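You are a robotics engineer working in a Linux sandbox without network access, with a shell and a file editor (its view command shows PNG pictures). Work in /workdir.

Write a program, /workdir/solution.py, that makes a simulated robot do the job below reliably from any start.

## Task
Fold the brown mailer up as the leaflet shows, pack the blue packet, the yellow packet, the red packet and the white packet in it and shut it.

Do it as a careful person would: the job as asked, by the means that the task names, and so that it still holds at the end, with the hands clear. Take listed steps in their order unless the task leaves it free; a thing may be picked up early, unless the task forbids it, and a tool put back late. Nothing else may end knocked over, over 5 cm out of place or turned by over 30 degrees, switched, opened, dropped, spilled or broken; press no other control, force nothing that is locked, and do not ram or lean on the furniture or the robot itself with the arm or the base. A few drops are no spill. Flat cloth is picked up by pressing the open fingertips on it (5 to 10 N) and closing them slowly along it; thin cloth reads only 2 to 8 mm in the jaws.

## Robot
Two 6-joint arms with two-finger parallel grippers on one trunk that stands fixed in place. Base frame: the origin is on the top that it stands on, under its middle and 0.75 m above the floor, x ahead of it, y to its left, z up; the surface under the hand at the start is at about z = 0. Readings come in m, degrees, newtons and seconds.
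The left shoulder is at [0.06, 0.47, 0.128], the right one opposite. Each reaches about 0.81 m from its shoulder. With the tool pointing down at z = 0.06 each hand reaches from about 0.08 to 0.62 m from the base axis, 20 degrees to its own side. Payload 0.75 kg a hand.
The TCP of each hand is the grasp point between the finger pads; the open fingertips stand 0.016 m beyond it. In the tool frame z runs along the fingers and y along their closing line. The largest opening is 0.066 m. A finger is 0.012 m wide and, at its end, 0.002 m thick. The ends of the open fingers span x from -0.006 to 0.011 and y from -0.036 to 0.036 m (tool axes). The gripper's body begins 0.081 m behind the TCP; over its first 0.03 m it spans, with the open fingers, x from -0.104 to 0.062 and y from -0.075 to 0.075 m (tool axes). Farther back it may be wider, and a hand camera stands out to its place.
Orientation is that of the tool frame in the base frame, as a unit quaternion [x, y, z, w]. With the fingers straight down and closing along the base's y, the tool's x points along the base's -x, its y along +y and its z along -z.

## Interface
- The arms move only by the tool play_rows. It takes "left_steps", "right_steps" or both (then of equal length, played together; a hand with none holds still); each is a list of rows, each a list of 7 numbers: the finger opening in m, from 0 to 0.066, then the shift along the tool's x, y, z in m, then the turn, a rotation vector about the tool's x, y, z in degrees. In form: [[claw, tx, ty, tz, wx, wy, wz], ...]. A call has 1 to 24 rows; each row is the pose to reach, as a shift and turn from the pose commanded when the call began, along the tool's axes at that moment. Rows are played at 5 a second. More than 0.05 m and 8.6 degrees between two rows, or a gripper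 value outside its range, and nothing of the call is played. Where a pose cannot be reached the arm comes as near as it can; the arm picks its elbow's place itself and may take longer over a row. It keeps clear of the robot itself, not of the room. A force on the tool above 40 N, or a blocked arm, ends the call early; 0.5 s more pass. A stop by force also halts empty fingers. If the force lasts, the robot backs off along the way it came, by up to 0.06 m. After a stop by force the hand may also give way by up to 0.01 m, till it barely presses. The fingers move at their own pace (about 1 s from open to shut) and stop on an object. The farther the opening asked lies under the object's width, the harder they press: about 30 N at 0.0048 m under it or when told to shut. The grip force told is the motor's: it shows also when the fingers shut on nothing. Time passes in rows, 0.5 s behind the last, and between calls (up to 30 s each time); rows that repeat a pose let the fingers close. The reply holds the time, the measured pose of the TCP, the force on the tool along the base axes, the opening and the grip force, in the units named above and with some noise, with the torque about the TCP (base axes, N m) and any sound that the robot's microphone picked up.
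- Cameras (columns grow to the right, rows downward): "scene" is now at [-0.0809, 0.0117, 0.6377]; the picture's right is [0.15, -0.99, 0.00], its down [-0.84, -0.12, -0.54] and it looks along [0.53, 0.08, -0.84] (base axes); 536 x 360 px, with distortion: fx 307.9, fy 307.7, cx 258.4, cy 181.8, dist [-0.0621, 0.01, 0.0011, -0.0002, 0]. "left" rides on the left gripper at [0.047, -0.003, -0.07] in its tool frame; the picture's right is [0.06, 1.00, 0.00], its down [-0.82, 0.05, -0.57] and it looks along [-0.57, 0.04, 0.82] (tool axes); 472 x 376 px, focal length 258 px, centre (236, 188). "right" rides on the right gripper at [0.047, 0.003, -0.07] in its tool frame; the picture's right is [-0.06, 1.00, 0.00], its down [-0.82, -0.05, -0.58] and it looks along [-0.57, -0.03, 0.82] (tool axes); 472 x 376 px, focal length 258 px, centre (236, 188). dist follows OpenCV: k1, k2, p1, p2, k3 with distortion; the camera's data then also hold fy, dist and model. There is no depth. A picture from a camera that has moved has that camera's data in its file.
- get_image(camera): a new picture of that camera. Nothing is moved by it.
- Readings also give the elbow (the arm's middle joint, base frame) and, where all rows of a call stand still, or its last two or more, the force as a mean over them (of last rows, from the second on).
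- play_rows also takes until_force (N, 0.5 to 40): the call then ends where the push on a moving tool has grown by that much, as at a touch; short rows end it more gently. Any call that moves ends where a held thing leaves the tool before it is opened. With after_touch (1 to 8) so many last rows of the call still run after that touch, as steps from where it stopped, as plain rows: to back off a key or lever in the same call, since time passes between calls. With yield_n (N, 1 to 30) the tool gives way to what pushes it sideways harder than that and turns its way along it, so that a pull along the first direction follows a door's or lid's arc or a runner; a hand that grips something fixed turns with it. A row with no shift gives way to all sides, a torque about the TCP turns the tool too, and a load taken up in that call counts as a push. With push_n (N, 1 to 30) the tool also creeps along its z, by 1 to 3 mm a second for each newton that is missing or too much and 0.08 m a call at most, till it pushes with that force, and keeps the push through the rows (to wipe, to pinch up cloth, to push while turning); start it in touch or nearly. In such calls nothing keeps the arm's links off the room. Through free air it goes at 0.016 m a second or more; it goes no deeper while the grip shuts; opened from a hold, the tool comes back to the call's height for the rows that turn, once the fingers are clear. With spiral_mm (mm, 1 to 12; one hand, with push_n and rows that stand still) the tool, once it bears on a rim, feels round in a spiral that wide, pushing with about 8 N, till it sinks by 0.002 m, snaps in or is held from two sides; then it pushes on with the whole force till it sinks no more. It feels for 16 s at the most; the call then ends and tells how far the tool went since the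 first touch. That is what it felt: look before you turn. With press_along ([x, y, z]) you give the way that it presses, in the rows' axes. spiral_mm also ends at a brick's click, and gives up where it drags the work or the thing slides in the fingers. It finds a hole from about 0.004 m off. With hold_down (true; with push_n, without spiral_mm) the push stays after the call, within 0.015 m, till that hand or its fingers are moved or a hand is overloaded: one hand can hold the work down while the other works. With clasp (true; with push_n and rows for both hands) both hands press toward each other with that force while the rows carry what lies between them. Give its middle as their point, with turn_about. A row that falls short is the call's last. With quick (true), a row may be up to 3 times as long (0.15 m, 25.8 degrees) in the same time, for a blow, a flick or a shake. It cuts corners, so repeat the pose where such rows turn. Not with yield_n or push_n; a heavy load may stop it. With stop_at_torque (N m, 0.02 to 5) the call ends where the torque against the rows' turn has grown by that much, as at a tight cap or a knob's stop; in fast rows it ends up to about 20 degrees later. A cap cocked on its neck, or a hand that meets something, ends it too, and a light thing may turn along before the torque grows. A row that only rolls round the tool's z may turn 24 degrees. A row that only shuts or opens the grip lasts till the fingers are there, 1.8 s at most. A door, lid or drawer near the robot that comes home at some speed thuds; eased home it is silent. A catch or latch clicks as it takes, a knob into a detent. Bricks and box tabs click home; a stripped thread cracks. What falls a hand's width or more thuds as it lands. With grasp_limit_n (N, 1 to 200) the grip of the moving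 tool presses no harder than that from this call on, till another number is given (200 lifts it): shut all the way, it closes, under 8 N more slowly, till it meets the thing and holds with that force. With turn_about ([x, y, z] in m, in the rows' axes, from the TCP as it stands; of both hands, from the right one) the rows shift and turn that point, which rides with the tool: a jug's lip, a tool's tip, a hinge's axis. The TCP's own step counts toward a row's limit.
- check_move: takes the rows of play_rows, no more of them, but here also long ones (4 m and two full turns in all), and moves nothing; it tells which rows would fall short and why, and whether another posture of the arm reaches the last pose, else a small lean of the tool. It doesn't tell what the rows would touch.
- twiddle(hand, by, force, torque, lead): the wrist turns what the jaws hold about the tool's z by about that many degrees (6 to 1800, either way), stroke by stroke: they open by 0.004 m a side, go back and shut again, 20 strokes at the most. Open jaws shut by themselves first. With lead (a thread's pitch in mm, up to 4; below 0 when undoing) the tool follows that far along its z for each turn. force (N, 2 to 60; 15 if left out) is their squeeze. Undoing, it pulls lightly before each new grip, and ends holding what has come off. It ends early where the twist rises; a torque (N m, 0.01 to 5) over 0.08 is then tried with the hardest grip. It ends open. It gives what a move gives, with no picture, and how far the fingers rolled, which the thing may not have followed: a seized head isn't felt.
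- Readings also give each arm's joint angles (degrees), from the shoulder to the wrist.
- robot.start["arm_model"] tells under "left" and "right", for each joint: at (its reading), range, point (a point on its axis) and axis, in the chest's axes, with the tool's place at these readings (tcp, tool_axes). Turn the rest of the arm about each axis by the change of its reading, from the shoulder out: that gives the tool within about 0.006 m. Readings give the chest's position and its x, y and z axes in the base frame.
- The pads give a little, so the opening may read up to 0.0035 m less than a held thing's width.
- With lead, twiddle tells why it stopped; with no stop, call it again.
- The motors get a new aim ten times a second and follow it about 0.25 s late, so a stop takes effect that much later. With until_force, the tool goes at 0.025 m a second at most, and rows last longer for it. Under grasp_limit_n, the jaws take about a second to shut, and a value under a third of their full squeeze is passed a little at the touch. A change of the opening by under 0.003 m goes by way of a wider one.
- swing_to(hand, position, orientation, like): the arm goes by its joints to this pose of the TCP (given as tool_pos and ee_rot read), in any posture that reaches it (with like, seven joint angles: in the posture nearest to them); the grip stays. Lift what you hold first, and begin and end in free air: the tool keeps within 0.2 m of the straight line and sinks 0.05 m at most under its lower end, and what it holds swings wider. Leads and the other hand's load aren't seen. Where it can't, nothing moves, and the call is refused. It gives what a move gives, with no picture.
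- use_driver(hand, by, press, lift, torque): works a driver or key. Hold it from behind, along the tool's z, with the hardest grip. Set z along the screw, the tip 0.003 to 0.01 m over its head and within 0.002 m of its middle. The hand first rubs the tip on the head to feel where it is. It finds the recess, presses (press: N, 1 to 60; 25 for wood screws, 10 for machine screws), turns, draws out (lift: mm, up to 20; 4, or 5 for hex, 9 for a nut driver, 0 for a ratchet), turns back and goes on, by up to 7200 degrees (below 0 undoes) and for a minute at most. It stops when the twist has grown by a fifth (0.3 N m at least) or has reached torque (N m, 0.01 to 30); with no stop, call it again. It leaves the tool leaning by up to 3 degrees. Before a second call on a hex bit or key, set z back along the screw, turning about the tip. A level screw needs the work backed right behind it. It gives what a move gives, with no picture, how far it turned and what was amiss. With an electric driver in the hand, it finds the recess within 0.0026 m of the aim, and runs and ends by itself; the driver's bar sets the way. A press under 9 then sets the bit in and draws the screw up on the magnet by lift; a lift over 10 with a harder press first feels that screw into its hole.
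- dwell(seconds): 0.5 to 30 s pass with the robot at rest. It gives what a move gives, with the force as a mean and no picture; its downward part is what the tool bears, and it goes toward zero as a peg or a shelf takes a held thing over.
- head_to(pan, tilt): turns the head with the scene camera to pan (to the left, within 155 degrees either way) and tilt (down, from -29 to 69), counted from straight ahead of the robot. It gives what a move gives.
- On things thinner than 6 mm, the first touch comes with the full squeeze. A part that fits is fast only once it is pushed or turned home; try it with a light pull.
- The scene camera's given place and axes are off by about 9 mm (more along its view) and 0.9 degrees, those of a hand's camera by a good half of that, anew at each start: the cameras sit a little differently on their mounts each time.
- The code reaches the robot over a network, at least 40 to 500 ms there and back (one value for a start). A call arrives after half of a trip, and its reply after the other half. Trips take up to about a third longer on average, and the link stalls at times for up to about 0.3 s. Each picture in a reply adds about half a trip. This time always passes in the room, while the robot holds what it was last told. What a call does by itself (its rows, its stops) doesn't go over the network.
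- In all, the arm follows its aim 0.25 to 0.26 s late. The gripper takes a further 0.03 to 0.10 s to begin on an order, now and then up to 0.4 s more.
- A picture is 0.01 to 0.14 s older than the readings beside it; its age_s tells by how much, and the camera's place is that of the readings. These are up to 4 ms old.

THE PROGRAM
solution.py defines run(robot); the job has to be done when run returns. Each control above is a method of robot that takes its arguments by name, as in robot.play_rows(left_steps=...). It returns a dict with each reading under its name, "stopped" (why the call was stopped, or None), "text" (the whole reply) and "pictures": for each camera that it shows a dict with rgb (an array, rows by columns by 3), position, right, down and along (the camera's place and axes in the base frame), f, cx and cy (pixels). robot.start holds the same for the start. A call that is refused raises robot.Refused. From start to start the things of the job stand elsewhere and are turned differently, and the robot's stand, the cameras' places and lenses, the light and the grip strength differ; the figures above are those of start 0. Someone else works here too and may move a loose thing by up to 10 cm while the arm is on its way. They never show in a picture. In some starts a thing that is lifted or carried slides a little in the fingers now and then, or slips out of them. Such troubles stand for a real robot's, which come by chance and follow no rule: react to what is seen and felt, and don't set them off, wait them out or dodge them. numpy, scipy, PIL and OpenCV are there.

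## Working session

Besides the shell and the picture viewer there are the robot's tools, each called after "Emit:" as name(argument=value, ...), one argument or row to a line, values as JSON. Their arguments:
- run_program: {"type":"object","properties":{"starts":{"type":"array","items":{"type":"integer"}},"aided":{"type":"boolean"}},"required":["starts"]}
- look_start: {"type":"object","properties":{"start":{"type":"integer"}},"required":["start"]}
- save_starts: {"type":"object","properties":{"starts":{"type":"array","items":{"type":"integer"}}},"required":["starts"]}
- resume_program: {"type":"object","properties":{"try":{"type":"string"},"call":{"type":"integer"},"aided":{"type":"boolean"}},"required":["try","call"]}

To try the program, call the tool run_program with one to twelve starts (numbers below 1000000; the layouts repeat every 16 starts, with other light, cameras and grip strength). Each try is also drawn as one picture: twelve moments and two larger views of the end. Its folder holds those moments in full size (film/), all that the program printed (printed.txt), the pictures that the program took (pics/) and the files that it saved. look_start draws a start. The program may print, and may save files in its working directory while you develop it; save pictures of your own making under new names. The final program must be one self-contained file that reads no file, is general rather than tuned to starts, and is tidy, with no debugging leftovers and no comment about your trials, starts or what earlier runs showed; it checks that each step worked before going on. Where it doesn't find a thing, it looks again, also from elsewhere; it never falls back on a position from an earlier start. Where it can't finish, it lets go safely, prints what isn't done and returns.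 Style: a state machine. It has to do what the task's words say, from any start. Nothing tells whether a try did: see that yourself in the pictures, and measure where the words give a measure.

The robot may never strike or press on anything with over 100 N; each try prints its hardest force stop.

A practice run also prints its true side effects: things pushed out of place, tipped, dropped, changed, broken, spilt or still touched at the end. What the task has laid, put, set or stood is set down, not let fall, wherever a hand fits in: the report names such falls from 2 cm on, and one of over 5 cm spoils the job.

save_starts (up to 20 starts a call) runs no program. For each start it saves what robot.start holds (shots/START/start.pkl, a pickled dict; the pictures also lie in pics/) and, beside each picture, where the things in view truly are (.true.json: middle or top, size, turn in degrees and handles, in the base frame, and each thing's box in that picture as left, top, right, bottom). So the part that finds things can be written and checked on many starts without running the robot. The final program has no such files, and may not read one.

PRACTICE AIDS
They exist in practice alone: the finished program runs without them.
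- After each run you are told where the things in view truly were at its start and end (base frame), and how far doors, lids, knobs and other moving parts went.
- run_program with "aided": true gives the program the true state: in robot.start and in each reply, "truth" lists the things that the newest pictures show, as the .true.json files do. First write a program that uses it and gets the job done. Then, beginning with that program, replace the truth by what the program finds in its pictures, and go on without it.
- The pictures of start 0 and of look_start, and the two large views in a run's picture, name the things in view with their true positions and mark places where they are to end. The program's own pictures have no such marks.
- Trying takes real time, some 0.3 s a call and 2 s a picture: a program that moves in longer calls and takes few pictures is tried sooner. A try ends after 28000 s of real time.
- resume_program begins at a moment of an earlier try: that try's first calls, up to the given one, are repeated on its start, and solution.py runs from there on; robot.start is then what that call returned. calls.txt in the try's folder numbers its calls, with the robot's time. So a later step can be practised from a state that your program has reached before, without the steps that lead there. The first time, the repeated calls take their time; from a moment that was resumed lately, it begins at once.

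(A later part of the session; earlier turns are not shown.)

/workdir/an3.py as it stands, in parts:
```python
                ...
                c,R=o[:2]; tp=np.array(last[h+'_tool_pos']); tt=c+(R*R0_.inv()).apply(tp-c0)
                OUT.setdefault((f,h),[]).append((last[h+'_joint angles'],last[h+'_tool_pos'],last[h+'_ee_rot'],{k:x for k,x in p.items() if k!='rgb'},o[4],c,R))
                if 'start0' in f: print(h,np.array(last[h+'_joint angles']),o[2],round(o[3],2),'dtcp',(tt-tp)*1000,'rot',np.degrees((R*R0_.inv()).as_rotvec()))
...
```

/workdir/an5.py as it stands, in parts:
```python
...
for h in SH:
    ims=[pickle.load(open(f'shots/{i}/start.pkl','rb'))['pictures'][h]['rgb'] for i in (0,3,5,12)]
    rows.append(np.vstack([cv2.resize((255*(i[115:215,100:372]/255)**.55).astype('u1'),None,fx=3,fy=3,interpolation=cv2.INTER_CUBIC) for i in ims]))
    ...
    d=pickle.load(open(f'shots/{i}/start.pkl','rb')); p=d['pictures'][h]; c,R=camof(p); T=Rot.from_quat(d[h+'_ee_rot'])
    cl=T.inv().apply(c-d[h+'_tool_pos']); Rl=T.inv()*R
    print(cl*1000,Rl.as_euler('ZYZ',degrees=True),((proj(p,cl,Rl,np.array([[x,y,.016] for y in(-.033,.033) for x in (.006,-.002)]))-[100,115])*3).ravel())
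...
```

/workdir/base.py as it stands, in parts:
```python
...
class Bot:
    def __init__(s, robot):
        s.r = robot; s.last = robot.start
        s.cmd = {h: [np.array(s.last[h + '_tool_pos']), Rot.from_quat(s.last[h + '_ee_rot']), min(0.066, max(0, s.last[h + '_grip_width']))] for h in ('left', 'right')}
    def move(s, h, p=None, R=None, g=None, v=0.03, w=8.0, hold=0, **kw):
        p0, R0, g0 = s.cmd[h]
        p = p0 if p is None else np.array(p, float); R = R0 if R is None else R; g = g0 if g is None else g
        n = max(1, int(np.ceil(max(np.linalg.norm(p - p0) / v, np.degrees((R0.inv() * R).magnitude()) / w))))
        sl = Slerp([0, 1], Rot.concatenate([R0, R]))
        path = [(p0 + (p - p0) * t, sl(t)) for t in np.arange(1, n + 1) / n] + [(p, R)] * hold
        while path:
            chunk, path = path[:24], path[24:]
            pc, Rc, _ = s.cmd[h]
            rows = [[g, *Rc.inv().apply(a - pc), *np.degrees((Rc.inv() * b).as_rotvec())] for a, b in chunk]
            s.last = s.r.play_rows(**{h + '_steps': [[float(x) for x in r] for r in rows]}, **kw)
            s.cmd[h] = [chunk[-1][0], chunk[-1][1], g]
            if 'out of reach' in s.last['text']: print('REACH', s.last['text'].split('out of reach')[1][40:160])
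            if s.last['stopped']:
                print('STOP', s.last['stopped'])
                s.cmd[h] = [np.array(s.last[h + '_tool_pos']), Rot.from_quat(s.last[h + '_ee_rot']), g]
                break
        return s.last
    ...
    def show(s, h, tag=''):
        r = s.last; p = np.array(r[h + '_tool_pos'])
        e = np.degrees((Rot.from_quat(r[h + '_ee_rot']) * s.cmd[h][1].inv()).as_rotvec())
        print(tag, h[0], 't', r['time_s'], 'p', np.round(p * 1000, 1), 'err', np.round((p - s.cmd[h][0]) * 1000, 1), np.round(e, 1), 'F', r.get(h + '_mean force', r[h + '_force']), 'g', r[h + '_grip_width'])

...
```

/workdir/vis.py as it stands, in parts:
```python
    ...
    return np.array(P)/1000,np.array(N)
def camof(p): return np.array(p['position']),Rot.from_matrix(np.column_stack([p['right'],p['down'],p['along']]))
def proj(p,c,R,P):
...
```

View /workdir/v/m.png

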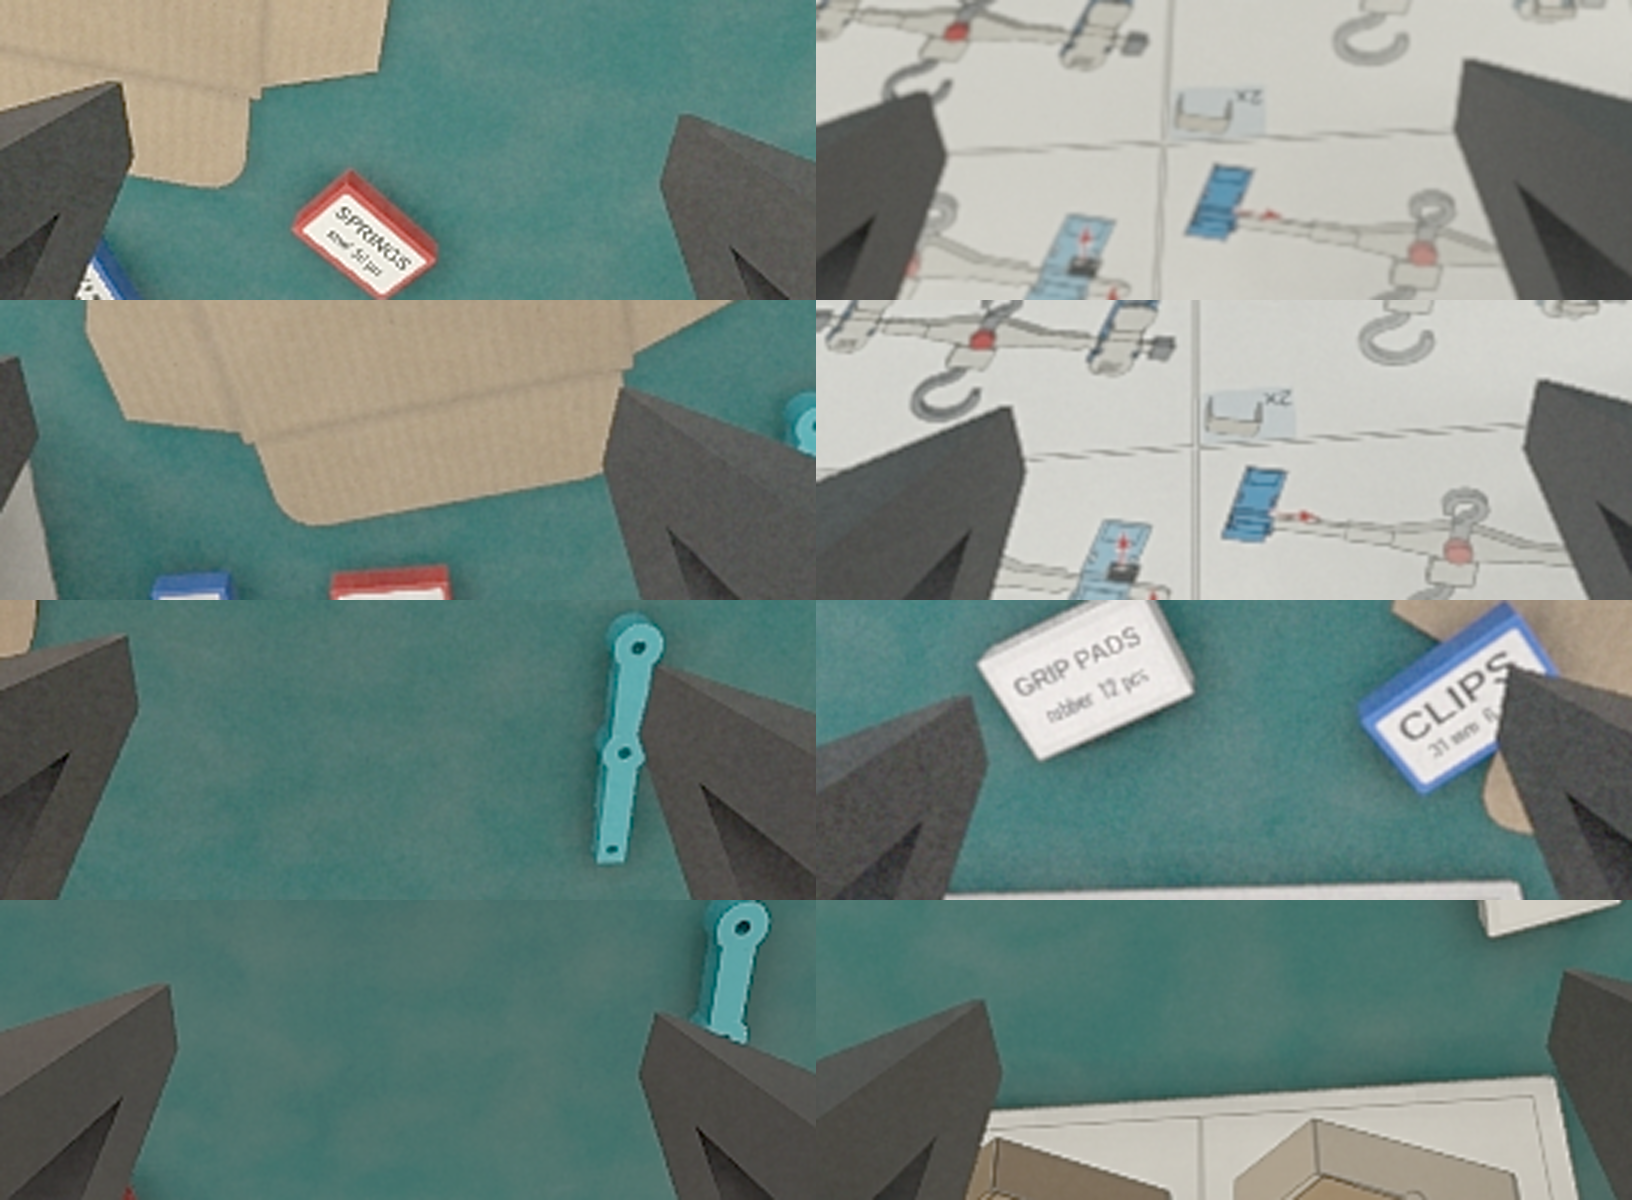

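```bash
cd /workdir; mkdir -p src; cat > src/a_arm.py <<'EOF'
import itertools
from collections import namedtuple

import cv2
import numpy as np
from scipy.optimize import least_squares
from scipy.spatial.transform import Rotation

# ---------------------------------------------------------------- geometry
# Lengths are in mm and angles in degrees; a frame is a 4 x 4 matrix.

HANDS = ('left', 'right')
X, Y, Z = np.eye(3)


def sin(a):
    return np.sin(np.radians(a))


def cos(a):
    return np.cos(np.radians(a))


def heading(v):
    return float(np.degrees(np.arctan2(v[1], v[0])))


def wrap(a, period=360):
    return (a + period / 2) % period - period / 2


def unit(v):
    return v / (np.linalg.norm(v, axis=-1, keepdims=True) + 1e-12)


def frame(shift=(0, 0, 0), turn=(0, 0, 0)):
    T = np.eye(4)
    T[:3, :3] = cv2.Rodrigues(np.radians(np.array(turn, float)))[0]
    T[:3, 3] = shift
    return T


def rot(axis, angle):
    return frame(turn=axis * angle)


def flat(x, y, yaw):
    return frame((x, y, 0), Z * yaw)


def inv(T):
    return np.linalg.inv(T)


def at(T, points):
    return np.asarray(points, float) @ T[:3, :3].T + T[:3, 3]


def turn_of(T):
    return Rotation.from_matrix(T[:3, :3]).as_rotvec(degrees=True)


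def blend(A, B, t):
    T = A @ frame(turn=turn_of(inv(A) @ B) * t)
    T[:3, 3] = A[:3, 3] + (B[:3, 3] - A[:3, 3]) * t
    return T


# ---------------------------------------------------------------- arms

UPPER_ARM, FOREARM, WRIST_TO_TIP, TCP_TO_TIP, ELBOW_CRANK = 305.9, 300.0, 215.7, 16.0, 11.22
SHOULDER = {'left': np.array([60, 470, 128.]), 'right': np.array([60, -470, 128.])}
MIRROR = {'left': np.array([-1, 1, 1, -1, 1, -1]), 'right': np.ones(6)}
STIFFNESS = np.array([1150, 5000, 4500, 1300, 1800, 400.])  # N mm per degree
OPEN = 66.0

# A pose is that of the point midway between the fingertips; push is the force to exert there.
Step = namedtuple('Step', 'pose gap push', defaults=(None, (0, 0, 0)))


def links(hand, q):
    """Frames after each joint; the last one is that of the fingertips."""
    waist = frame(SHOULDER[hand], Z * q[0])
    upper = waist @ rot(Y, q[1] + ELBOW_CRANK)
    fore = upper @ frame(Z * UPPER_ARM, Y * (q[2] - ELBOW_CRANK - 90))
    roll = fore @ frame(X * FOREARM, X * q[3])
    pitch = roll @ rot(Y, q[4])
    return waist, upper, fore, roll, pitch, pitch @ frame(X * WRIST_TO_TIP, X * q[5]) @ rot(Y, 90)


def forward(hand, q):
    return links(hand, q)[-1]


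def inverse(hand, T):
    """Joint angles for a pose, elbow up and wrist bent down; None beyond reach."""
    w = at(T, -Z * WRIST_TO_TIP) - SHOULDER[hand]
    a, b, d = UPPER_ARM, FOREARM, np.linalg.norm(w)
    if d > a + b - 0.5:
        return None
    lean = np.arctan2(np.hypot(w[0], w[1]), w[2]) - np.arccos((a * a + d * d - b * b) / (2 * a * d))
    shoulder = np.degrees(lean) - ELBOW_CRANK
    elbow = 180 + ELBOW_CRANK - np.degrees(np.arccos((a * a + b * b - d * d) / (2 * a * b)))
    W = (rot(Z, heading(w)) @ rot(Y, shoulder + elbow - 90)).T @ T @ rot(Y, -90)
    wrist = np.arctan2(W[1, 0], -W[2, 0]), np.arccos(np.clip(W[0, 0], -1, 1)), np.arctan2(W[0, 1], W[0, 2])
    return np.array([heading(w), shoulder, elbow, *np.degrees(wrist)])


def joint_axes(hand, q):
    """Each joint's axis, and the fingertips' velocity per radian of it."""
    frames = links(hand, q)
    axes = np.array([F[:3, k] for F, k in zip(frames, (2, 1, 1, 0, 1, 2))])
    return axes, np.cross(axes, frames[-1][:3, 3] - [F[:3, 3] for F in frames])


def droop(hand, q, way):
    """How far each joint rests from its aim, by gravity and by friction against the way it moves."""
    axes, _ = joint_axes(hand, q)
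    tool = axes @ np.cross(axes[5], -Z)
    upper, fore = sin(q[1] + ELBOW_CRANK), cos(q[1] + q[2] - 90)
    rising = np.array([-.14, -.78 + .28 * upper + .87 * fore, -.49 + .58 * fore + .05 * tool[2],
                       -.18 + .51 * tool[3], -.23 + .17 * tool[4], -.24])
    falling = np.array([.14, .27 + 1.45 * upper + .8 * fore + .29 * tool[1], .03 + .98 * fore + .09 * tool[2],
                        .18 + .51 * tool[3], .23 + .17 * tool[4], .24])
    return (rising + falling) / 2 + way * (rising - falling) / 2


class Trouble(Exception):
    """A step did not work out."""


class Arm:
    """One arm: its calibration, where it is, and the pose that the robot was last told."""

    def __init__(self, hand, reply):
        self.hand = hand
        self.offsets, self.shift, self.mount_error = np.zeros(6), np.zeros(3), np.zeros(6)
        self.read(reply)
        self.gap = min(self.width + 0.1, OPEN)
        self.mount = inv(self.reported) @ camera_frame(reply['pictures'][hand])
        self.resync()

    def read(self, reply):
        h = self.hand
        self.reported = frame(1000 * np.array(reply[h + '_tool_pos']),
                              Rotation.from_quat(reply[h + '_ee_rot']).as_rotvec(degrees=True)) @ frame(Z * TCP_TO_TIP)
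        self.q = np.delete(reply[h + '_joint angles'], 2) * MIRROR[h]
        rest = self.reported[:3, 3] - forward(h, self.q)[:3, 3]
        self.q += np.degrees(np.linalg.pinv(joint_axes(h, self.q)[1].T) @ rest)
        self.force = np.array(reply.get(h + '_mean force', reply[h + '_force']))
        self.width = 1000 * reply[h + '_grip_width']

    def resync(self):
        self.told, self.way = self.reported, np.zeros(6)
        self.goal, self.goal_q, self.push = self.pose, self.q.copy(), np.zeros(3)

    def true_pose(self, q):
        return frame(self.shift) @ forward(self.hand, q + self.offsets)

    def joints_for(self, pose):
        q = inverse(self.hand, frame(-self.shift) @ pose)
        return None if q is None else q - self.offsets

    def reaches(self, pose):
        q = self.joints_for(pose)
        return q is not None and np.all(q > [-170, -100, 32, -170, 12, -168]) and np.all(q < [170, 67, 168, 170, 122, 168])

    @property
    def pose(self):
        return self.true_pose(self.q)

    @property
    def tip(self):
        return self.pose[:3, 3]

    @property
    def camera(self):
        return self.pose @ self.mount @ frame(self.mount_error[:3], self.mount_error[3:])

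    def calibrate(self, values):
        self.offsets, self.shift, self.mount_error = values[:6], values[6:9], values[9:]
        self.goal = self.true_pose(self.goal_q)

    def subdivide(self, steps, stride, twist):
        """The path through the steps, cut into rows."""
        rows, last = [], Step(self.goal, self.gap, self.push)
        for step in steps:
            step = step if isinstance(step, Step) else Step(step)
            step = Step(last.pose if step.pose is None else step.pose,
                        last.gap if step.gap is None else step.gap, np.array(step.push, float))
            change = inv(last.pose) @ step.pose
            n = max(np.linalg.norm(change[:3, 3]) / stride, np.linalg.norm(turn_of(change)) / twist,
                    abs(step.gap - last.gap) / 14, np.linalg.norm(step.push - last.push) / 8, 1)
            for t in np.linspace(0, 1, int(np.ceil(n - 1e-6)) + 1)[1:]:
                rows.append(Step(blend(last.pose, step.pose, t), last.gap + (step.gap - last.gap) * t,
                                 last.push + (step.push - last.push) * t))
            last = step
        return rows

    def aim(self, step):
        """The pose to tell the robot so that the fingertips truly get to the step."""
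        q = self.joints_for(step.pose)
        if q is None:
            raise Trouble(f'the {self.hand} hand cannot reach {np.round(step.pose[:3, 3])}')
        self.way = np.clip(self.way + (q - self.goal_q) / 0.1, -1, 1)
        self.goal, self.gap, self.push, self.goal_q = *step, q
        strain = joint_axes(self.hand, q)[1] @ step.push / STIFFNESS
        return forward(self.hand, q - droop(self.hand, q, self.way) + strain)

    def row(self, aim, gap):
        tcp = frame(-Z * TCP_TO_TIP)
        change = inv(self.told @ tcp) @ aim @ tcp
        return [float(v) for v in (np.clip(gap, 0, OPEN) / 1000, *change[:3, 3] / 1000, *turn_of(change))]


def camera_frame(picture):
    T = frame(1000 * np.array(picture['position']))
    T[:3, :3] = Rotation.from_matrix(np.column_stack([picture[k] for k in ('right', 'down', 'along')])).as_matrix()
    return T


class Rig:
    """The robot, driven in true fingertip poses."""

    def __init__(self, robot):
        self.robot = robot
        self.left, self.right = (Arm(h, robot.start) for h in HANDS)
        self.arms = {'left': self.left, 'right': self.right}
        self.head_error = np.zeros(6)
        self.heard = ''

    def take(self, reply):
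        for arm in self.arms.values():
            arm.read(reply)
        self.heard += reply['text']

    def move(self, arm, *steps, **options):
        return self.play({arm: steps}, **options)

    def play(self, paths, speed=130, twist=6.0, **options):
        """Moves the arms along their paths together; False if that was cut short."""
        rows = {arm: arm.subdivide(steps, speed / 5, twist) for arm, steps in paths.items()}
        count = max(len(r) for r in rows.values())
        for first in range(0, count, 24):
            aims, call = {}, {}
            for arm, r in rows.items():
                aims[arm] = [(arm.aim(s), s.gap) for s in (r + r[-1:] * count)[first:min(first + 24, count)]]
                call[arm.hand + '_steps'] = [arm.row(*a) for a in aims[arm]]
            reply = self.robot.play_rows(**call, **options)
            self.take(reply)
            for arm in rows:
                arm.told = aims[arm][-1][0]
            if reply['stopped'] or 'out of reach' in reply['text']:
                for arm in rows:
                    arm.resync()
                return False
        return True

    def look(self, camera):
        picture = self.robot.get_image(camera=camera)['pictures'][camera]
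        if camera == 'scene':
            return View(picture, camera_frame(picture) @ frame(self.head_error[:3], self.head_error[3:]))
        arm = self.arms[camera]
        return View(picture, arm.camera, arm)
EOF
cat > src/b_view.py <<'EOF'


# ---------------------------------------------------------------- pictures

def sample(image, pixels):
    p = np.float32(pixels).reshape(len(pixels), -1, 2)
    if not len(p):
        return np.zeros(pixels.shape[:-1] + image.shape[2:])
    values = cv2.remap(np.float32(image), p[..., 0], p[..., 1], cv2.INTER_LINEAR)
    return values.reshape(pixels.shape[:-1] + image.shape[2:])


class View:
    """A picture, the frame of its camera, and which of its pixels show card and which the mat."""

    def __init__(self, picture, camera, arm=None):
        self.picture, self.camera, self.arm = picture, camera, arm
        self.q = arm.q.copy() if arm else None
        self.rgb = np.float32(picture['rgb'])
        r, g, b = cv2.GaussianBlur(self.rgb, (0, 0), 1.0).transpose(2, 0, 1)
        self.card = np.float32((r > g) & (g > 1.1 * b) & (r > 50) & (r < 1.6 * g) & (b > 0.35 * r) & (r > 1.3 * b))
        self.mat = np.float32((g > 1.3 * r + 3) & (g > 0.85 * b))

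    def project(self, points, camera=None):
        p = self.picture
        local = at(inv(self.camera if camera is None else camera), points)
        x, y = (np.clip(local[..., k] / np.maximum(local[..., 2], 1), -3, 3) for k in (0, 1))
        if 'dist' in p:
            k1, k2, p1, p2, k3 = p['dist']
            r = x * x + y * y
            k = 1 + r * (k1 + r * (k2 + r * k3))
            x, y = x * k + 2 * p1 * x * y + p2 * (r + 2 * x * x), y * k + p1 * (r + 2 * y * y) + 2 * p2 * x * y
        return np.stack([x * p['f'] + p['cx'] - .5, y * p.get('fy', p['f']) + p['cy'] - .5], -1)

    def inside(self, pixels, margin=2):
        return np.all((pixels >= margin) & (pixels <= np.array(self.rgb.shape[1::-1]) - 1 - margin), axis=-1)

    def normals(self, points, tangents, outward):
        """Pixels of points on edges, and the edges' outward normals in the picture."""
        pixels = self.project(points)
        n = unit((self.project(points + .1 * tangents) - pixels)[:, ::-1] * [1, -1])
        return pixels, n * np.sign(np.sum((self.project(points + .1 * outward) - pixels) * n, 1))[:, None]


# Points of a model, the pixels at which their edges were found, and those edges' normals.
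Match = namedtuple('Match', 'points pixels normals')


def misfit(view, match, camera):
    return np.sum((view.project(match.points, camera) - match.pixels) * match.normals, 1)


def along_edges(corners, spacing=5.0, inset=2.5):
    """Points along a chain of corners, and the chain's direction at each."""
    points, tangents = [], []
    corners = np.array(corners, float)
    for a, b in zip(corners, corners[1:]):
        length = np.linalg.norm(b - a)
        if length > 3 * inset:
            for t in np.linspace(inset, length - inset, max(2, int(length / spacing))):
                points.append(a + unit(b - a) * t)
                tangents.append(unit(b - a))
    return np.array(points), np.array(tangents)


# ---------------------------------------------------------------- the flat blank
# Its frame: origin under the middle of the floor, x to the right wall, y to the lid.

CARD = 3.0
RIGHT_OUTLINE = (
    [(0, -118.3), (7.8, -121.5), (11, -129.3), (104, -129.3)],
    [(106, -127.7), (143, -125.7), (167.5, -113.5), (167.5, -73)],
    [(173, -64.2), (239, -61.3), (239, -48), (242, -46), (242, -24.5), (239, -22.5), (239, 22.5),
     (242, 24.5), (242, 46), (239, 48), (239, 61.3), (173, 64.2)],
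    [(167.5, 73), (167.5, 114), (143, 126.3), (110, 128.5)],
    [(104, 135.7), (114, 140), (124, 147), (132, 156), (140, 167), (152, 188), (152, 235), (98.5, 252)],
    [(93, 261), (93, 298), (87.7, 310.7), (75, 316), (0, 316)])


def blank_edges():
    chains = [[(x, y, 0) for x, y in c] for c in RIGHT_OUTLINE] + [[(-x, y, 0) for x, y in c[::-1]] for c in RIGHT_OUTLINE]
    points, tangents = (np.vstack(part) for part in zip(*map(along_edges, chains)))
    return points, tangents, np.cross(tangents, Z)


EDGE_POINTS, EDGE_TANGENTS, EDGE_OUTWARD = blank_edges()


def outline_score(view, places, band, camera=None, shifts=np.zeros((1, 2))):
    """For each place or pixel shift: how much of the outline has card within it and mat without."""
    card = cv2.GaussianBlur(view.card - view.mat, (0, 0), 2)
    inner, outer = (sample(card, view.project(np.array([at(P, (EDGE_POINTS + side * band * EDGE_OUTWARD)[::2]) for P in places]), camera)
                           + shifts[:, None]) for side in (-1, 1))
    return np.mean(np.maximum(inner, 0) * np.maximum(-outer, 0) + np.minimum(inner, 0) - np.maximum(outer, 0), 1)


def find_blank(view):
    """Rough frame of the flat blank in a scene picture, or None."""
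    cell, half = 8.0, 44
    xs, ys = np.arange(-400, 860, cell), np.arange(-600, 1000, cell)
    ground = np.stack(np.meshgrid(xs, ys, [CARD], indexing='ij'), -1)[:, :, 0]
    plan = sample(view.card - view.mat, view.project(ground))
    right = np.vstack(RIGHT_OUTLINE)
    polygon = np.vstack([right, right[::-1] * [-1, 1]])
    best = (0, None)
    for yaw in range(0, 360, 3):
        shape = np.zeros((2 * half + 1,) * 2, np.float32)
        cv2.fillPoly(shape, [np.int32((polygon @ rot(Z, yaw)[:2, :2].T / cell + half)[:, ::-1] * 16)], 1, shift=4)
        scores = cv2.matchTemplate(plan, 2 * shape - cv2.dilate(shape, np.ones((7, 7))), cv2.TM_CCORR) / shape.sum()
        i, j = np.unravel_index(scores.argmax(), scores.shape)
        if scores[i, j] > best[0]:
            best = scores[i, j], flat(xs[i + half], ys[j + half], yaw)
    return best[1] if best[0] > 0.6 else None


def match_outline(view, place, search=0):
    """Finds the flat blank's outline in a picture, up to search pixels from where it is expected."""
    local = View(view.picture, inv(place) @ view.camera)
    if search:
        shifts = np.array(list(itertools.product(np.arange(-search, search + 1, 4.0), repeat=2)))
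        rolled = [local.camera @ rot(Z, roll) for roll in (-6, -3, 0, 3, 6)]
        scores = np.array([outline_score(local, [np.eye(4)], 7, camera, shifts) for camera in rolled])
        k, j = np.unravel_index(scores.argmax(), scores.shape)
        seen = EDGE_POINTS[local.inside(local.project(EDGE_POINTS, rolled[k]) + shifts[j])]
        wanted = local.project(seen, rolled[k]) + shifts[j]
        fit = least_squares(lambda a: np.r_[(local.project(seen, rolled[k] @ frame(a[:3], a[3:])) - wanted).ravel(), a[:3]], np.zeros(6))
        local.camera = rolled[k] @ frame(fit.x[:3], fit.x[3:])
    red = cv2.GaussianBlur(view.rgb[..., 0], (0, 0), 0.7)
    for reach in (20, 12, 6, 4, 3):
        facing = np.sum((local.camera[:3, 3] - EDGE_POINTS) * EDGE_OUTWARD, 1) > 0
        points = EDGE_POINTS + np.outer(np.where(facing, CARD / 2, CARD), Z)
        pixels, normals = local.normals(points, EDGE_TANGENTS, EDGE_OUTWARD)
        n = normals[:, None]
        line = pixels[:, None] + np.arange(-reach, reach + .1, .25)[:, None] * n
        drop = (sample(red, line - n) - sample(red, line + n)) * view.inside(line)
        drop *= (sample(view.card, line - 4 * n) > .5) * (sample(view.mat, line + 5 * n) > .5)
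        found = drop.max(1) > 12
        if found.sum() < 40:
            return None
        match = Match(points[found], line[np.arange(len(line)), drop.argmax(1)][found], normals[found])
        fit = least_squares(lambda a: np.r_[misfit(view, match, local.camera @ frame(a[:3], a[3:])), a * reach * .04],
                            np.zeros(6), loss='cauchy', f_scale=reach / 6)
        local.camera = local.camera @ frame(fit.x[:3], fit.x[3:])
    good = np.abs(misfit(view, match, local.camera)) < 1.5
    return Match(*(part[good] for part in match)) if good.mean() > 0.75 else None


# ---------------------------------------------------------------- calibration

FINGER_OUTLINE = [(12.0, 41.5, -4), (5.3, 34.0, 16), (5.3, 33, 16), (-5.3, 33, 16), (-12, 34.2, -14)]
ARM_SPREAD = np.r_[1.5, 1, 1, 3, 3, 3, 2, 2, 2, 4, 4, 4, .5, .5, .5]
HEAD_SPREAD = np.r_[6, 6, 10, .8, .8, .8]


def match_fingers(views, mount):
    """Finds the open fingers' ends, which stand still through all pictures of a hand camera."""
    view = View(views[0].picture, mount)
    light = np.mean([np.log(v.rgb.max(2) + np.ptp(v.rgb, axis=2) + 10) for v in views], 0)
    points, tangents = along_edges(FINGER_OUTLINE, 1.2, 1.5)
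    points, tangents = (np.vstack([part, part * [1, -1, 1]]) for part in (points, tangents))
    middle = np.outer(np.sign(points[:, 1]), [0, 35, 0]) - 5 * Z
    pixels, normals = view.normals(points, tangents, unit(points - middle))
    shifts = np.array(list(itertools.product(np.arange(-14, 14.1, .7), np.arange(-14, 14.1, .7), np.arange(-15, 15.1, 2.5))))
    soft = cv2.GaussianBlur(light, (0, 0), 1.5)
    tried = view.project(points - shifts[:, None] @ mount[:3, :3].T)
    rise = np.clip(sample(soft, tried + 3 * normals) - sample(soft, tried - 3 * normals), -.6, .6)
    n = normals[:, None]
    line = tried[rise.sum(1).argmax()][:, None] + np.arange(-5, 5.1, .25)[:, None] * n
    sharp = cv2.GaussianBlur(np.exp(light), (0, 0), 0.8)
    rise = sample(sharp, line + n) - sample(sharp, line - n)
    return Match(points, line[np.arange(len(line)), rise.argmax(1)], normals)


class Survey:
    """Fits the arms' joint offsets, the cameras' mounts and the blank's places to all pictures of it."""

    def __init__(self, rig):
        self.rig, self.places, self.sightings, self.fingers = rig, [], [], {}

    @property
    def place(self):
        return flat(*self.places[-1])

    def new_place(self, place):
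        self.places.append(np.array([*place[:2, 3], heading(place[:3, 0])]))

    def add(self, view, search=0):
        match = match_outline(view, self.place, search)
        if match:
            self.sightings.append((view, len(self.places) - 1, match))
        return match is not None

    def count(self, arm):
        return sum(view.arm is arm for view, _, _ in self.sightings)

    def solve(self):
        rig = self.rig

        def split(a):
            return dict(zip(HANDS, (a[:15], a[15:30]))), a[30:36], a[36:].reshape(-1, 3)

        def errors(a):
            arms, head, places = split(a)
            mounts = {h: rig.arms[h].mount @ frame(v[9:12], v[12:]) for h, v in arms.items()}
            parts = [misfit(view, match, mounts[h]) for h, (view, match) in self.fingers.items()]
            for view, k, match in self.sightings:
                if view.arm:
                    h = view.arm.hand
                    camera = frame(arms[h][6:9]) @ forward(h, view.q + arms[h][:6]) @ mounts[h]
                else:
                    camera = camera_frame(view.picture) @ frame(head[:3], head[3:])
                parts.append(misfit(view, match, inv(flat(*places[k])) @ camera))
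            e = np.concatenate(parts)
            return np.r_[e / (1 + e * e / 4) ** .25 / 3, arms['left'] / ARM_SPREAD, arms['right'] / ARM_SPREAD, head / HEAD_SPREAD]

        start = np.concatenate([np.r_[arm.offsets, arm.shift, arm.mount_error] for arm in rig.arms.values()] + [rig.head_error] + self.places)
        fit = least_squares(errors, start, method='lm', max_nfev=15 * len(start))
        arms, rig.head_error, places = split(fit.x)
        self.places = list(places)
        for h, values in arms.items():
            rig.arms[h].calibrate(values)
        return 3 * np.median(np.abs(fit.fun))
EOF
cat > dev.py <<'EOF'
import glob,pickle
exec(''.join(open(f).read() for f in sorted(glob.glob('/workdir/src/[a-x]_*.py'))))
np.set_printoptions(suppress=True,precision=1,linewidth=200)
def load(r): return pickle.load(open(sorted(glob.glob(f'/workdir/runs/{r}*'))[0]+'/log.pkl','rb'))
def shot(i): return pickle.load(open(f'/workdir/shots/{i}/start.pkl','rb'))
class Fake:
    def __init__(s,start): s.start=start
EOF
cat > an6.py <<'EOF'
exec(open('dev.py').read())
import time
M=[]
for i in range(16):
    d=shot(i); rig=Rig(Fake(d)); p=d['pictures']['scene']; v=View(p,camera_frame(p)); t=time.time(); B=find_blank(v); m=match_outline(v,B)
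    print(i,B[:2,3],heading(B[:3,0]),m and len(m.points),round(time.time()-t,1),end=' | ')
    for h,a in rig.arms.items():
        v=View(d['pictures'][h],a.camera,a); m=match_fingers([v],a.mount)
        f=least_squares(lambda x:np.r_[misfit(v,m,a.mount@frame(x[:3],x[3:]))/3,x/ARM_SPREAD[9:]],np.zeros(6),loss='soft_l1')
        print(a.mount[:3,:3]@f.x[:3],f.x[3:],round(np.median(abs(f.fun))*3,2),end=' '); M.append((a.mount[:3,:3]@f.x[:3],f.fun[:-6]*3))
    print()
for k in (0,1): print(np.mean([m[0] for m in M[k::2]],0),np.std([m[0] for m in M[k::2]],0)); print(np.median([m[1] for m in M[k::2]],0).reshape(2,-1)[:,::2])
print(a.q, inverse(h,a.reported))
EOF
python3 an6.py
```

```text
0 [144. 216.] -96.0 270 0.5 | [-0.9  1.2 20.8] [-0.4  0.  -0. ] 0.59 [-0.6  3.1 16.4] [-0.4  0.1  0.1] 0.84 
1 [112. 272.] -63.000000000000014 220 0.3 | [-4.3 -0.7 16.7] [-0.4 -0.1 -0. ] 0.96 [-4.1 -2.2 19.2] [-0.2 -0.  -0.1] 0.71 
2 [ 96. 288.] -87.0 259 0.3 | [-0.5 -3.2 19.5] [-0.   0.  -0.4] 0.67 [ 0.2  6.  16.6] [-0.4  0.4  0.3] 0.92 
3 [176. 288.] -75.00000000000003 275 0.3 | [-2.9  8.  18.3] [-0.1  0.4 -0.1] 0.85 [ 2.1 -5.4 15.9] [-0.2 -0.2 -0.1] 0.76 
4 [248. 376.] -93.00000000000003 278 0.2 | [-6.1 -1.1 18.5] [-0.3  0.2 -0.2] 0.96 [ 4.9  3.7 13.2] [-0.2  0.2  0.4] 0.73 
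5 [136. 256.] -105.0 260 0.5 | [-2.8  1.5 12.9] [-0.2  0.1  0.1] 1.0 [-1.1 -1.9 17.3] [-0.4 -0.1 -0.3] 0.93 
6 [ 88. 256.] -93.00000000000003 249 0.3 | [-1.8 -2.4 16.7] [-0.1 -0.1  0.2] 0.72 [-10.2   1.9  12.1] [-0.2 -0.   0.5] 1.15 
7 [160. 280.] -69.0 249 0.4 | [ 1.5 -0.  12.2] [-0.2 -0.2  0.1] 0.79 [-5.7  1.2 15.2] [-0.5  0.1  0.1] 0.79 
8 [192. 208.] 96.00000000000001 216 0.3 | [-4.2  6.6 16.7] [-0.2 -0.1  0.7] 1.11 [ 2.8 -4.8 17.7] [-0.4 -0.2  0.2] 0.83 
9 [ 64. 280.] -93.00000000000003 190 0.3 | [-0.1 -7.1  2.8] [-0.4 -0.7 -0. ] 1.49 [-6.9 -0.1 15.8] [-0.5 -0.  -0. ] 1.31 
10 [ 64. 296.] -78.0 207 0.5 | [ 1.4 -1.8 14.4] [-0.3 -0.1  0.1] 0.72 [-0.2 -5.4 18.6] [-0.6 -0.2 -0. ] 0.88 
11 [192. 248.] -84.00000000000003 259 0.2 | [ 5.5 10.1 -1.9] [-0.1  0.4 -0.9] 1.5 [-7.   3.1 15. ] [-0.2  0.2  0.1] 1.08 
12 [ 88. 280.] -87.0 263 0.3 | [ 5.2 -1.9  8.5] [-0.2 -0.  -0.2] 0.71 [-1.2 -2.7 17.7] [-0.3 -0.4  0.1] 1.34 
13 [208. 248.] -66.00000000000003 279 0.4 | [-6.5  1.5 16.6] [-0.4 -0.2  0.6] 1.03 [-2.5  0.4 15.7] [-0.3 -0.   0.4] 0.82 
14 [128. 216.] -66.00000000000003 279 0.3 | [-0.9  8.6 15.1] [-0.3  0.3 -0.4] 0.83 [ 0.7  4.6 12.6] [-0.3  0.1  0.2] 0.84 
15 [112. 264.] -114.0 243 0.4 | [1.7 6.7 7.2] [ 0.   0.4 -0.3] 1.2 [-1.3 -3.2 22.6] [-0.4 -0.1 -0.1] 0.59 
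[-1.   1.6 13.4] [3.4 4.8 6.1]
[[ 2.9  2.5  1.6  1.1  0.4 -0.3 -0.6 -1.2 -1.8 -1.  -1.  -0.9 -0.8  1.   0.6  0.4  0.4  0.5  0.4  0.4  0.7  0.5  0.7  0.5  0.1  0.1]
 [ 2.3  1.9  1.1  0.5  0.2 -0.3 -0.9 -1.6 -1.9 -0.6 -0.8 -0.9 -1.   0.7  0.7  0.6  0.6  0.5  0.3  0.2  0.4  0.4 -0.   0.4  0.3  0.1]]
[-1.9 -0.1 16.3] [3.9 3.6 2.5]
[[ 3.   2.4  1.6  1.   0.1 -0.3 -1.1 -1.5 -1.9 -1.2 -1.2 -1.4 -1.4  0.7  0.7  0.8  0.6  0.5  0.8  0.6  0.5  0.4  0.4  0.4  0.3  0.4]
 [ 3.2  2.5  1.8  1.1  0.5 -0.2 -0.8 -1.2 -1.7 -1.1 -1.3 -1.1 -1.1  0.6  0.7  0.5  0.6  0.7  0.5  0.5  0.5  0.3  0.5  0.5  0.4  0.2]]
[ 0.1 -3.7 99.1 -0.1 85.4 -0.3] [ 0.1 -3.8 99.2 -0.1 85.4 -0.2]
```

```bash
cd /workdir; sed -i 's/^FINGER_OUTLINE = .*/FINGER_OUTLINE = [(14.0, 41.5, -20), (5.3, 34.0, 0), (5.3, 33, 0), (-5.3, 33, 0), (-12, 34.2, -30)]/' src/a_arm.py src/b_view.py; python3 an6.py | tail -7; sed -i 's/^FINGER_OUTLINE = .*/FINGER_OUTLINE = [(14.2, 41.5, -20), (5.1, 34.0, 0), (5.1, 33, 0), (-4.6, 33, 0), (-11, 34.2, -30)]/' src/b_view.py; python3 an6.py | cut -d'|' -f2
```

```text
[-2.1  1.   4.6] [4.  3.5 5. ]
[[ 4.6  4.4  3.7  2.4  1.1  0.3 -0.9 -1.9 -2.6 -3.1 -2.8 -2.7 -2.5 -0.8  0.7  0.7  0.8  0.8  0.8  0.7  0.8  0.7  0.8  0.7  0.7  0.9]
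 [ 3.2  4.   3.2  2.1  0.9 -0.  -0.5 -1.8 -3.  -3.3 -2.9 -2.8 -2.6 -0.8  0.7  0.7  0.8  0.9  0.8  0.8  0.8  0.6  0.6  0.6  0.8  0.8]]
[-1.2 -0.5  3.8] [4.6 3.8 2.8]
[[ 4.5  4.5  3.6  2.6  1.2  0.  -0.9 -2.  -3.2 -3.5 -2.7 -2.7 -2.5 -0.7  0.6  0.7  0.6  0.7  0.7  0.7  0.8  0.7  0.8  0.9  1.   1. ]
 [ 2.6  4.6  4.   2.8  1.6  0.5 -0.5 -1.4 -2.9 -3.4 -2.8 -2.6 -2.7 -1.   0.8  0.8  0.7  0.7  0.8  0.8  0.9  0.8  0.9  0.7  0.7  0.7]]
[ 0.1 -3.7 99.1 -0.1 85.4 -0.3] [ 0.1 -3.8 99.2 -0.1 85.4 -0.2]
 [1.7 1.2 6.8] [-1.7 -0.  -0. ] 0.79 [2.2 3.  2.1] [-1.9  0.2  0. ] 0.85 
 [-1.7 -0.9  2. ] [-1.8 -0.1 -0.2] 1.03 [-2.  -2.3  4.3] [-1.4  0.1 -0.2] 0.65 
 [ 0.8 -3.1  4.2] [-0.4 -0.  -0.3] 0.69 [2.4 6.4 1.9] [-1.5  0.3  0.3] 0.92 
 [-4.   9.5  8.7] [-0.7  0.5  0.1] 0.71 [ 4.2 -5.5  1. ] [-1.3 -0.1 -0.2] 0.77 
 [-5.5 -1.1  2.2] [-0.3  0.2 -0.2] 1.02 [ 6.1  3.5 -2.2] [-0.5  0.2  0.2] 0.71 
 [-0.8  1.5 -1.7] [-1.   0.   0.2] 1.27 [ 1.8 -1.8  2.8] [-2.1 -0.1 -0.2] 1.08 
 [-0.9 -2.4  0.3] [-0.3 -0.   0.2] 0.64 [-14.4  -3.8  11.4] [-0.8  0.1 -0.3] 0.89 
 [ 3.1  0.  -2.7] [-0.8 -0.2  0.2] 0.8 [-2.6  1.2  0.8] [-2.4  0.2  0. ] 0.99 
 [-5.7  2.3 14.1] [-1.7  0.   0. ] 1.3 [ 4.6 -5.   2.6] [-1.2 -0.1  0.1] 0.74 
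 [-5.8 -0.5  8.1] [-2.  -0.2 -0.1] 1.16 [-7.8 -1.8  4.9] [-0.9 -0.  -0.4] 0.61 
 [ 4.1 -1.8  0.1] [-1.7 -0.1  0.2] 0.76 [ 3.2 -5.3  4.8] [-2.7 -0.2  0.1] 1.01 
 [-1.3  2.8  6. ] [-2.6  0.1 -0.1] 0.97 [-5.2  4.2  5.2] [-2.3  0.3  0.4] 1.08 
 [ 7.  -1.8 -6.3] [-0.8 -0.1 -0.1] 0.64 [-1.9 -4.8  7.4] [-0.7 -0.1 -0.1] 1.33 
 [-6.3 -1.4 10.1] [-2.4 -0.   0.1] 0.86 [0.6 0.3 1.2] [-2.1  0.1  0.3] 0.89 
 [1.7 8.7 0.8] [-1.7  0.2 -0.4] 0.95 [ 3.1  4.7 -2. ] [-1.6  0.1  0.2] 0.89 
 [-3.   1.5 10.4] [-2.1 -0.  -0.1] 0.96 [-0.4 -3.6  6.6] [-0.5  0.  -0.4] 0.81 
[-1.   0.9  3.9] [3.8 3.5 5.4]
[[ 4.3  4.4  3.6  2.5  1.1 -0.2 -1.4 -2.1 -3.1 -3.6 -1.6 -1.6 -1.7 -0.5  0.6  0.6  0.5  0.6  0.5  0.5  0.5  0.6  0.4  0.5  0.6  0.5]
 [ 1.7  3.5  3.1  1.7  0.3 -0.1 -0.8 -1.9 -2.4 -3.1 -1.7 -1.9 -1.8 -0.3  0.5  0.6  0.7  0.6  0.6  0.5  0.5  0.5  0.4  0.5  0.4  0.5]]
[-0.4 -0.6  3.3] [5.1 3.9 3.4]
[[ 3.9  4.2  3.5  2.4  1.2  0.  -1.2 -2.2 -3.3 -3.6 -1.7 -1.5 -1.5 -0.8  0.4  0.4  0.5  0.5  0.5  0.6  0.5  0.6  0.6  0.6  0.7  0.6]
 [ 1.5  3.8  3.5  2.4  1.3  0.4 -0.8 -1.7 -2.9 -3.4 -1.6 -1.5 -1.2 -0.6  0.5  0.6  0.6  0.5  0.5  0.4  0.4  0.5  0.4  0.5  0.2  0.4]]
[ 0.1 -3.7 99.1 -0.1 85.4 -0.3] [ 0.1 -3.8 99.2 -0.1 85.4 -0.2]
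```

```bash
cd /workdir; ls; ls src runs
```

```text
an1.py
an2.py
an3.py
an4.py
an5.py
an6.py
base.py
dev.py
geo.py
last.sh
mont.py
pics
plot.py
pnp.pkl
runs
shots
solution.py
src
start0
txt.py
v
vis.py
runs:
002_start0
003_start0
004_start0
005_start0
006_start0
007_start0
007_start11
007_start13
008_start0
008_start11
008_start16
008_start27

src:
a_arm.py
b_view.py
```

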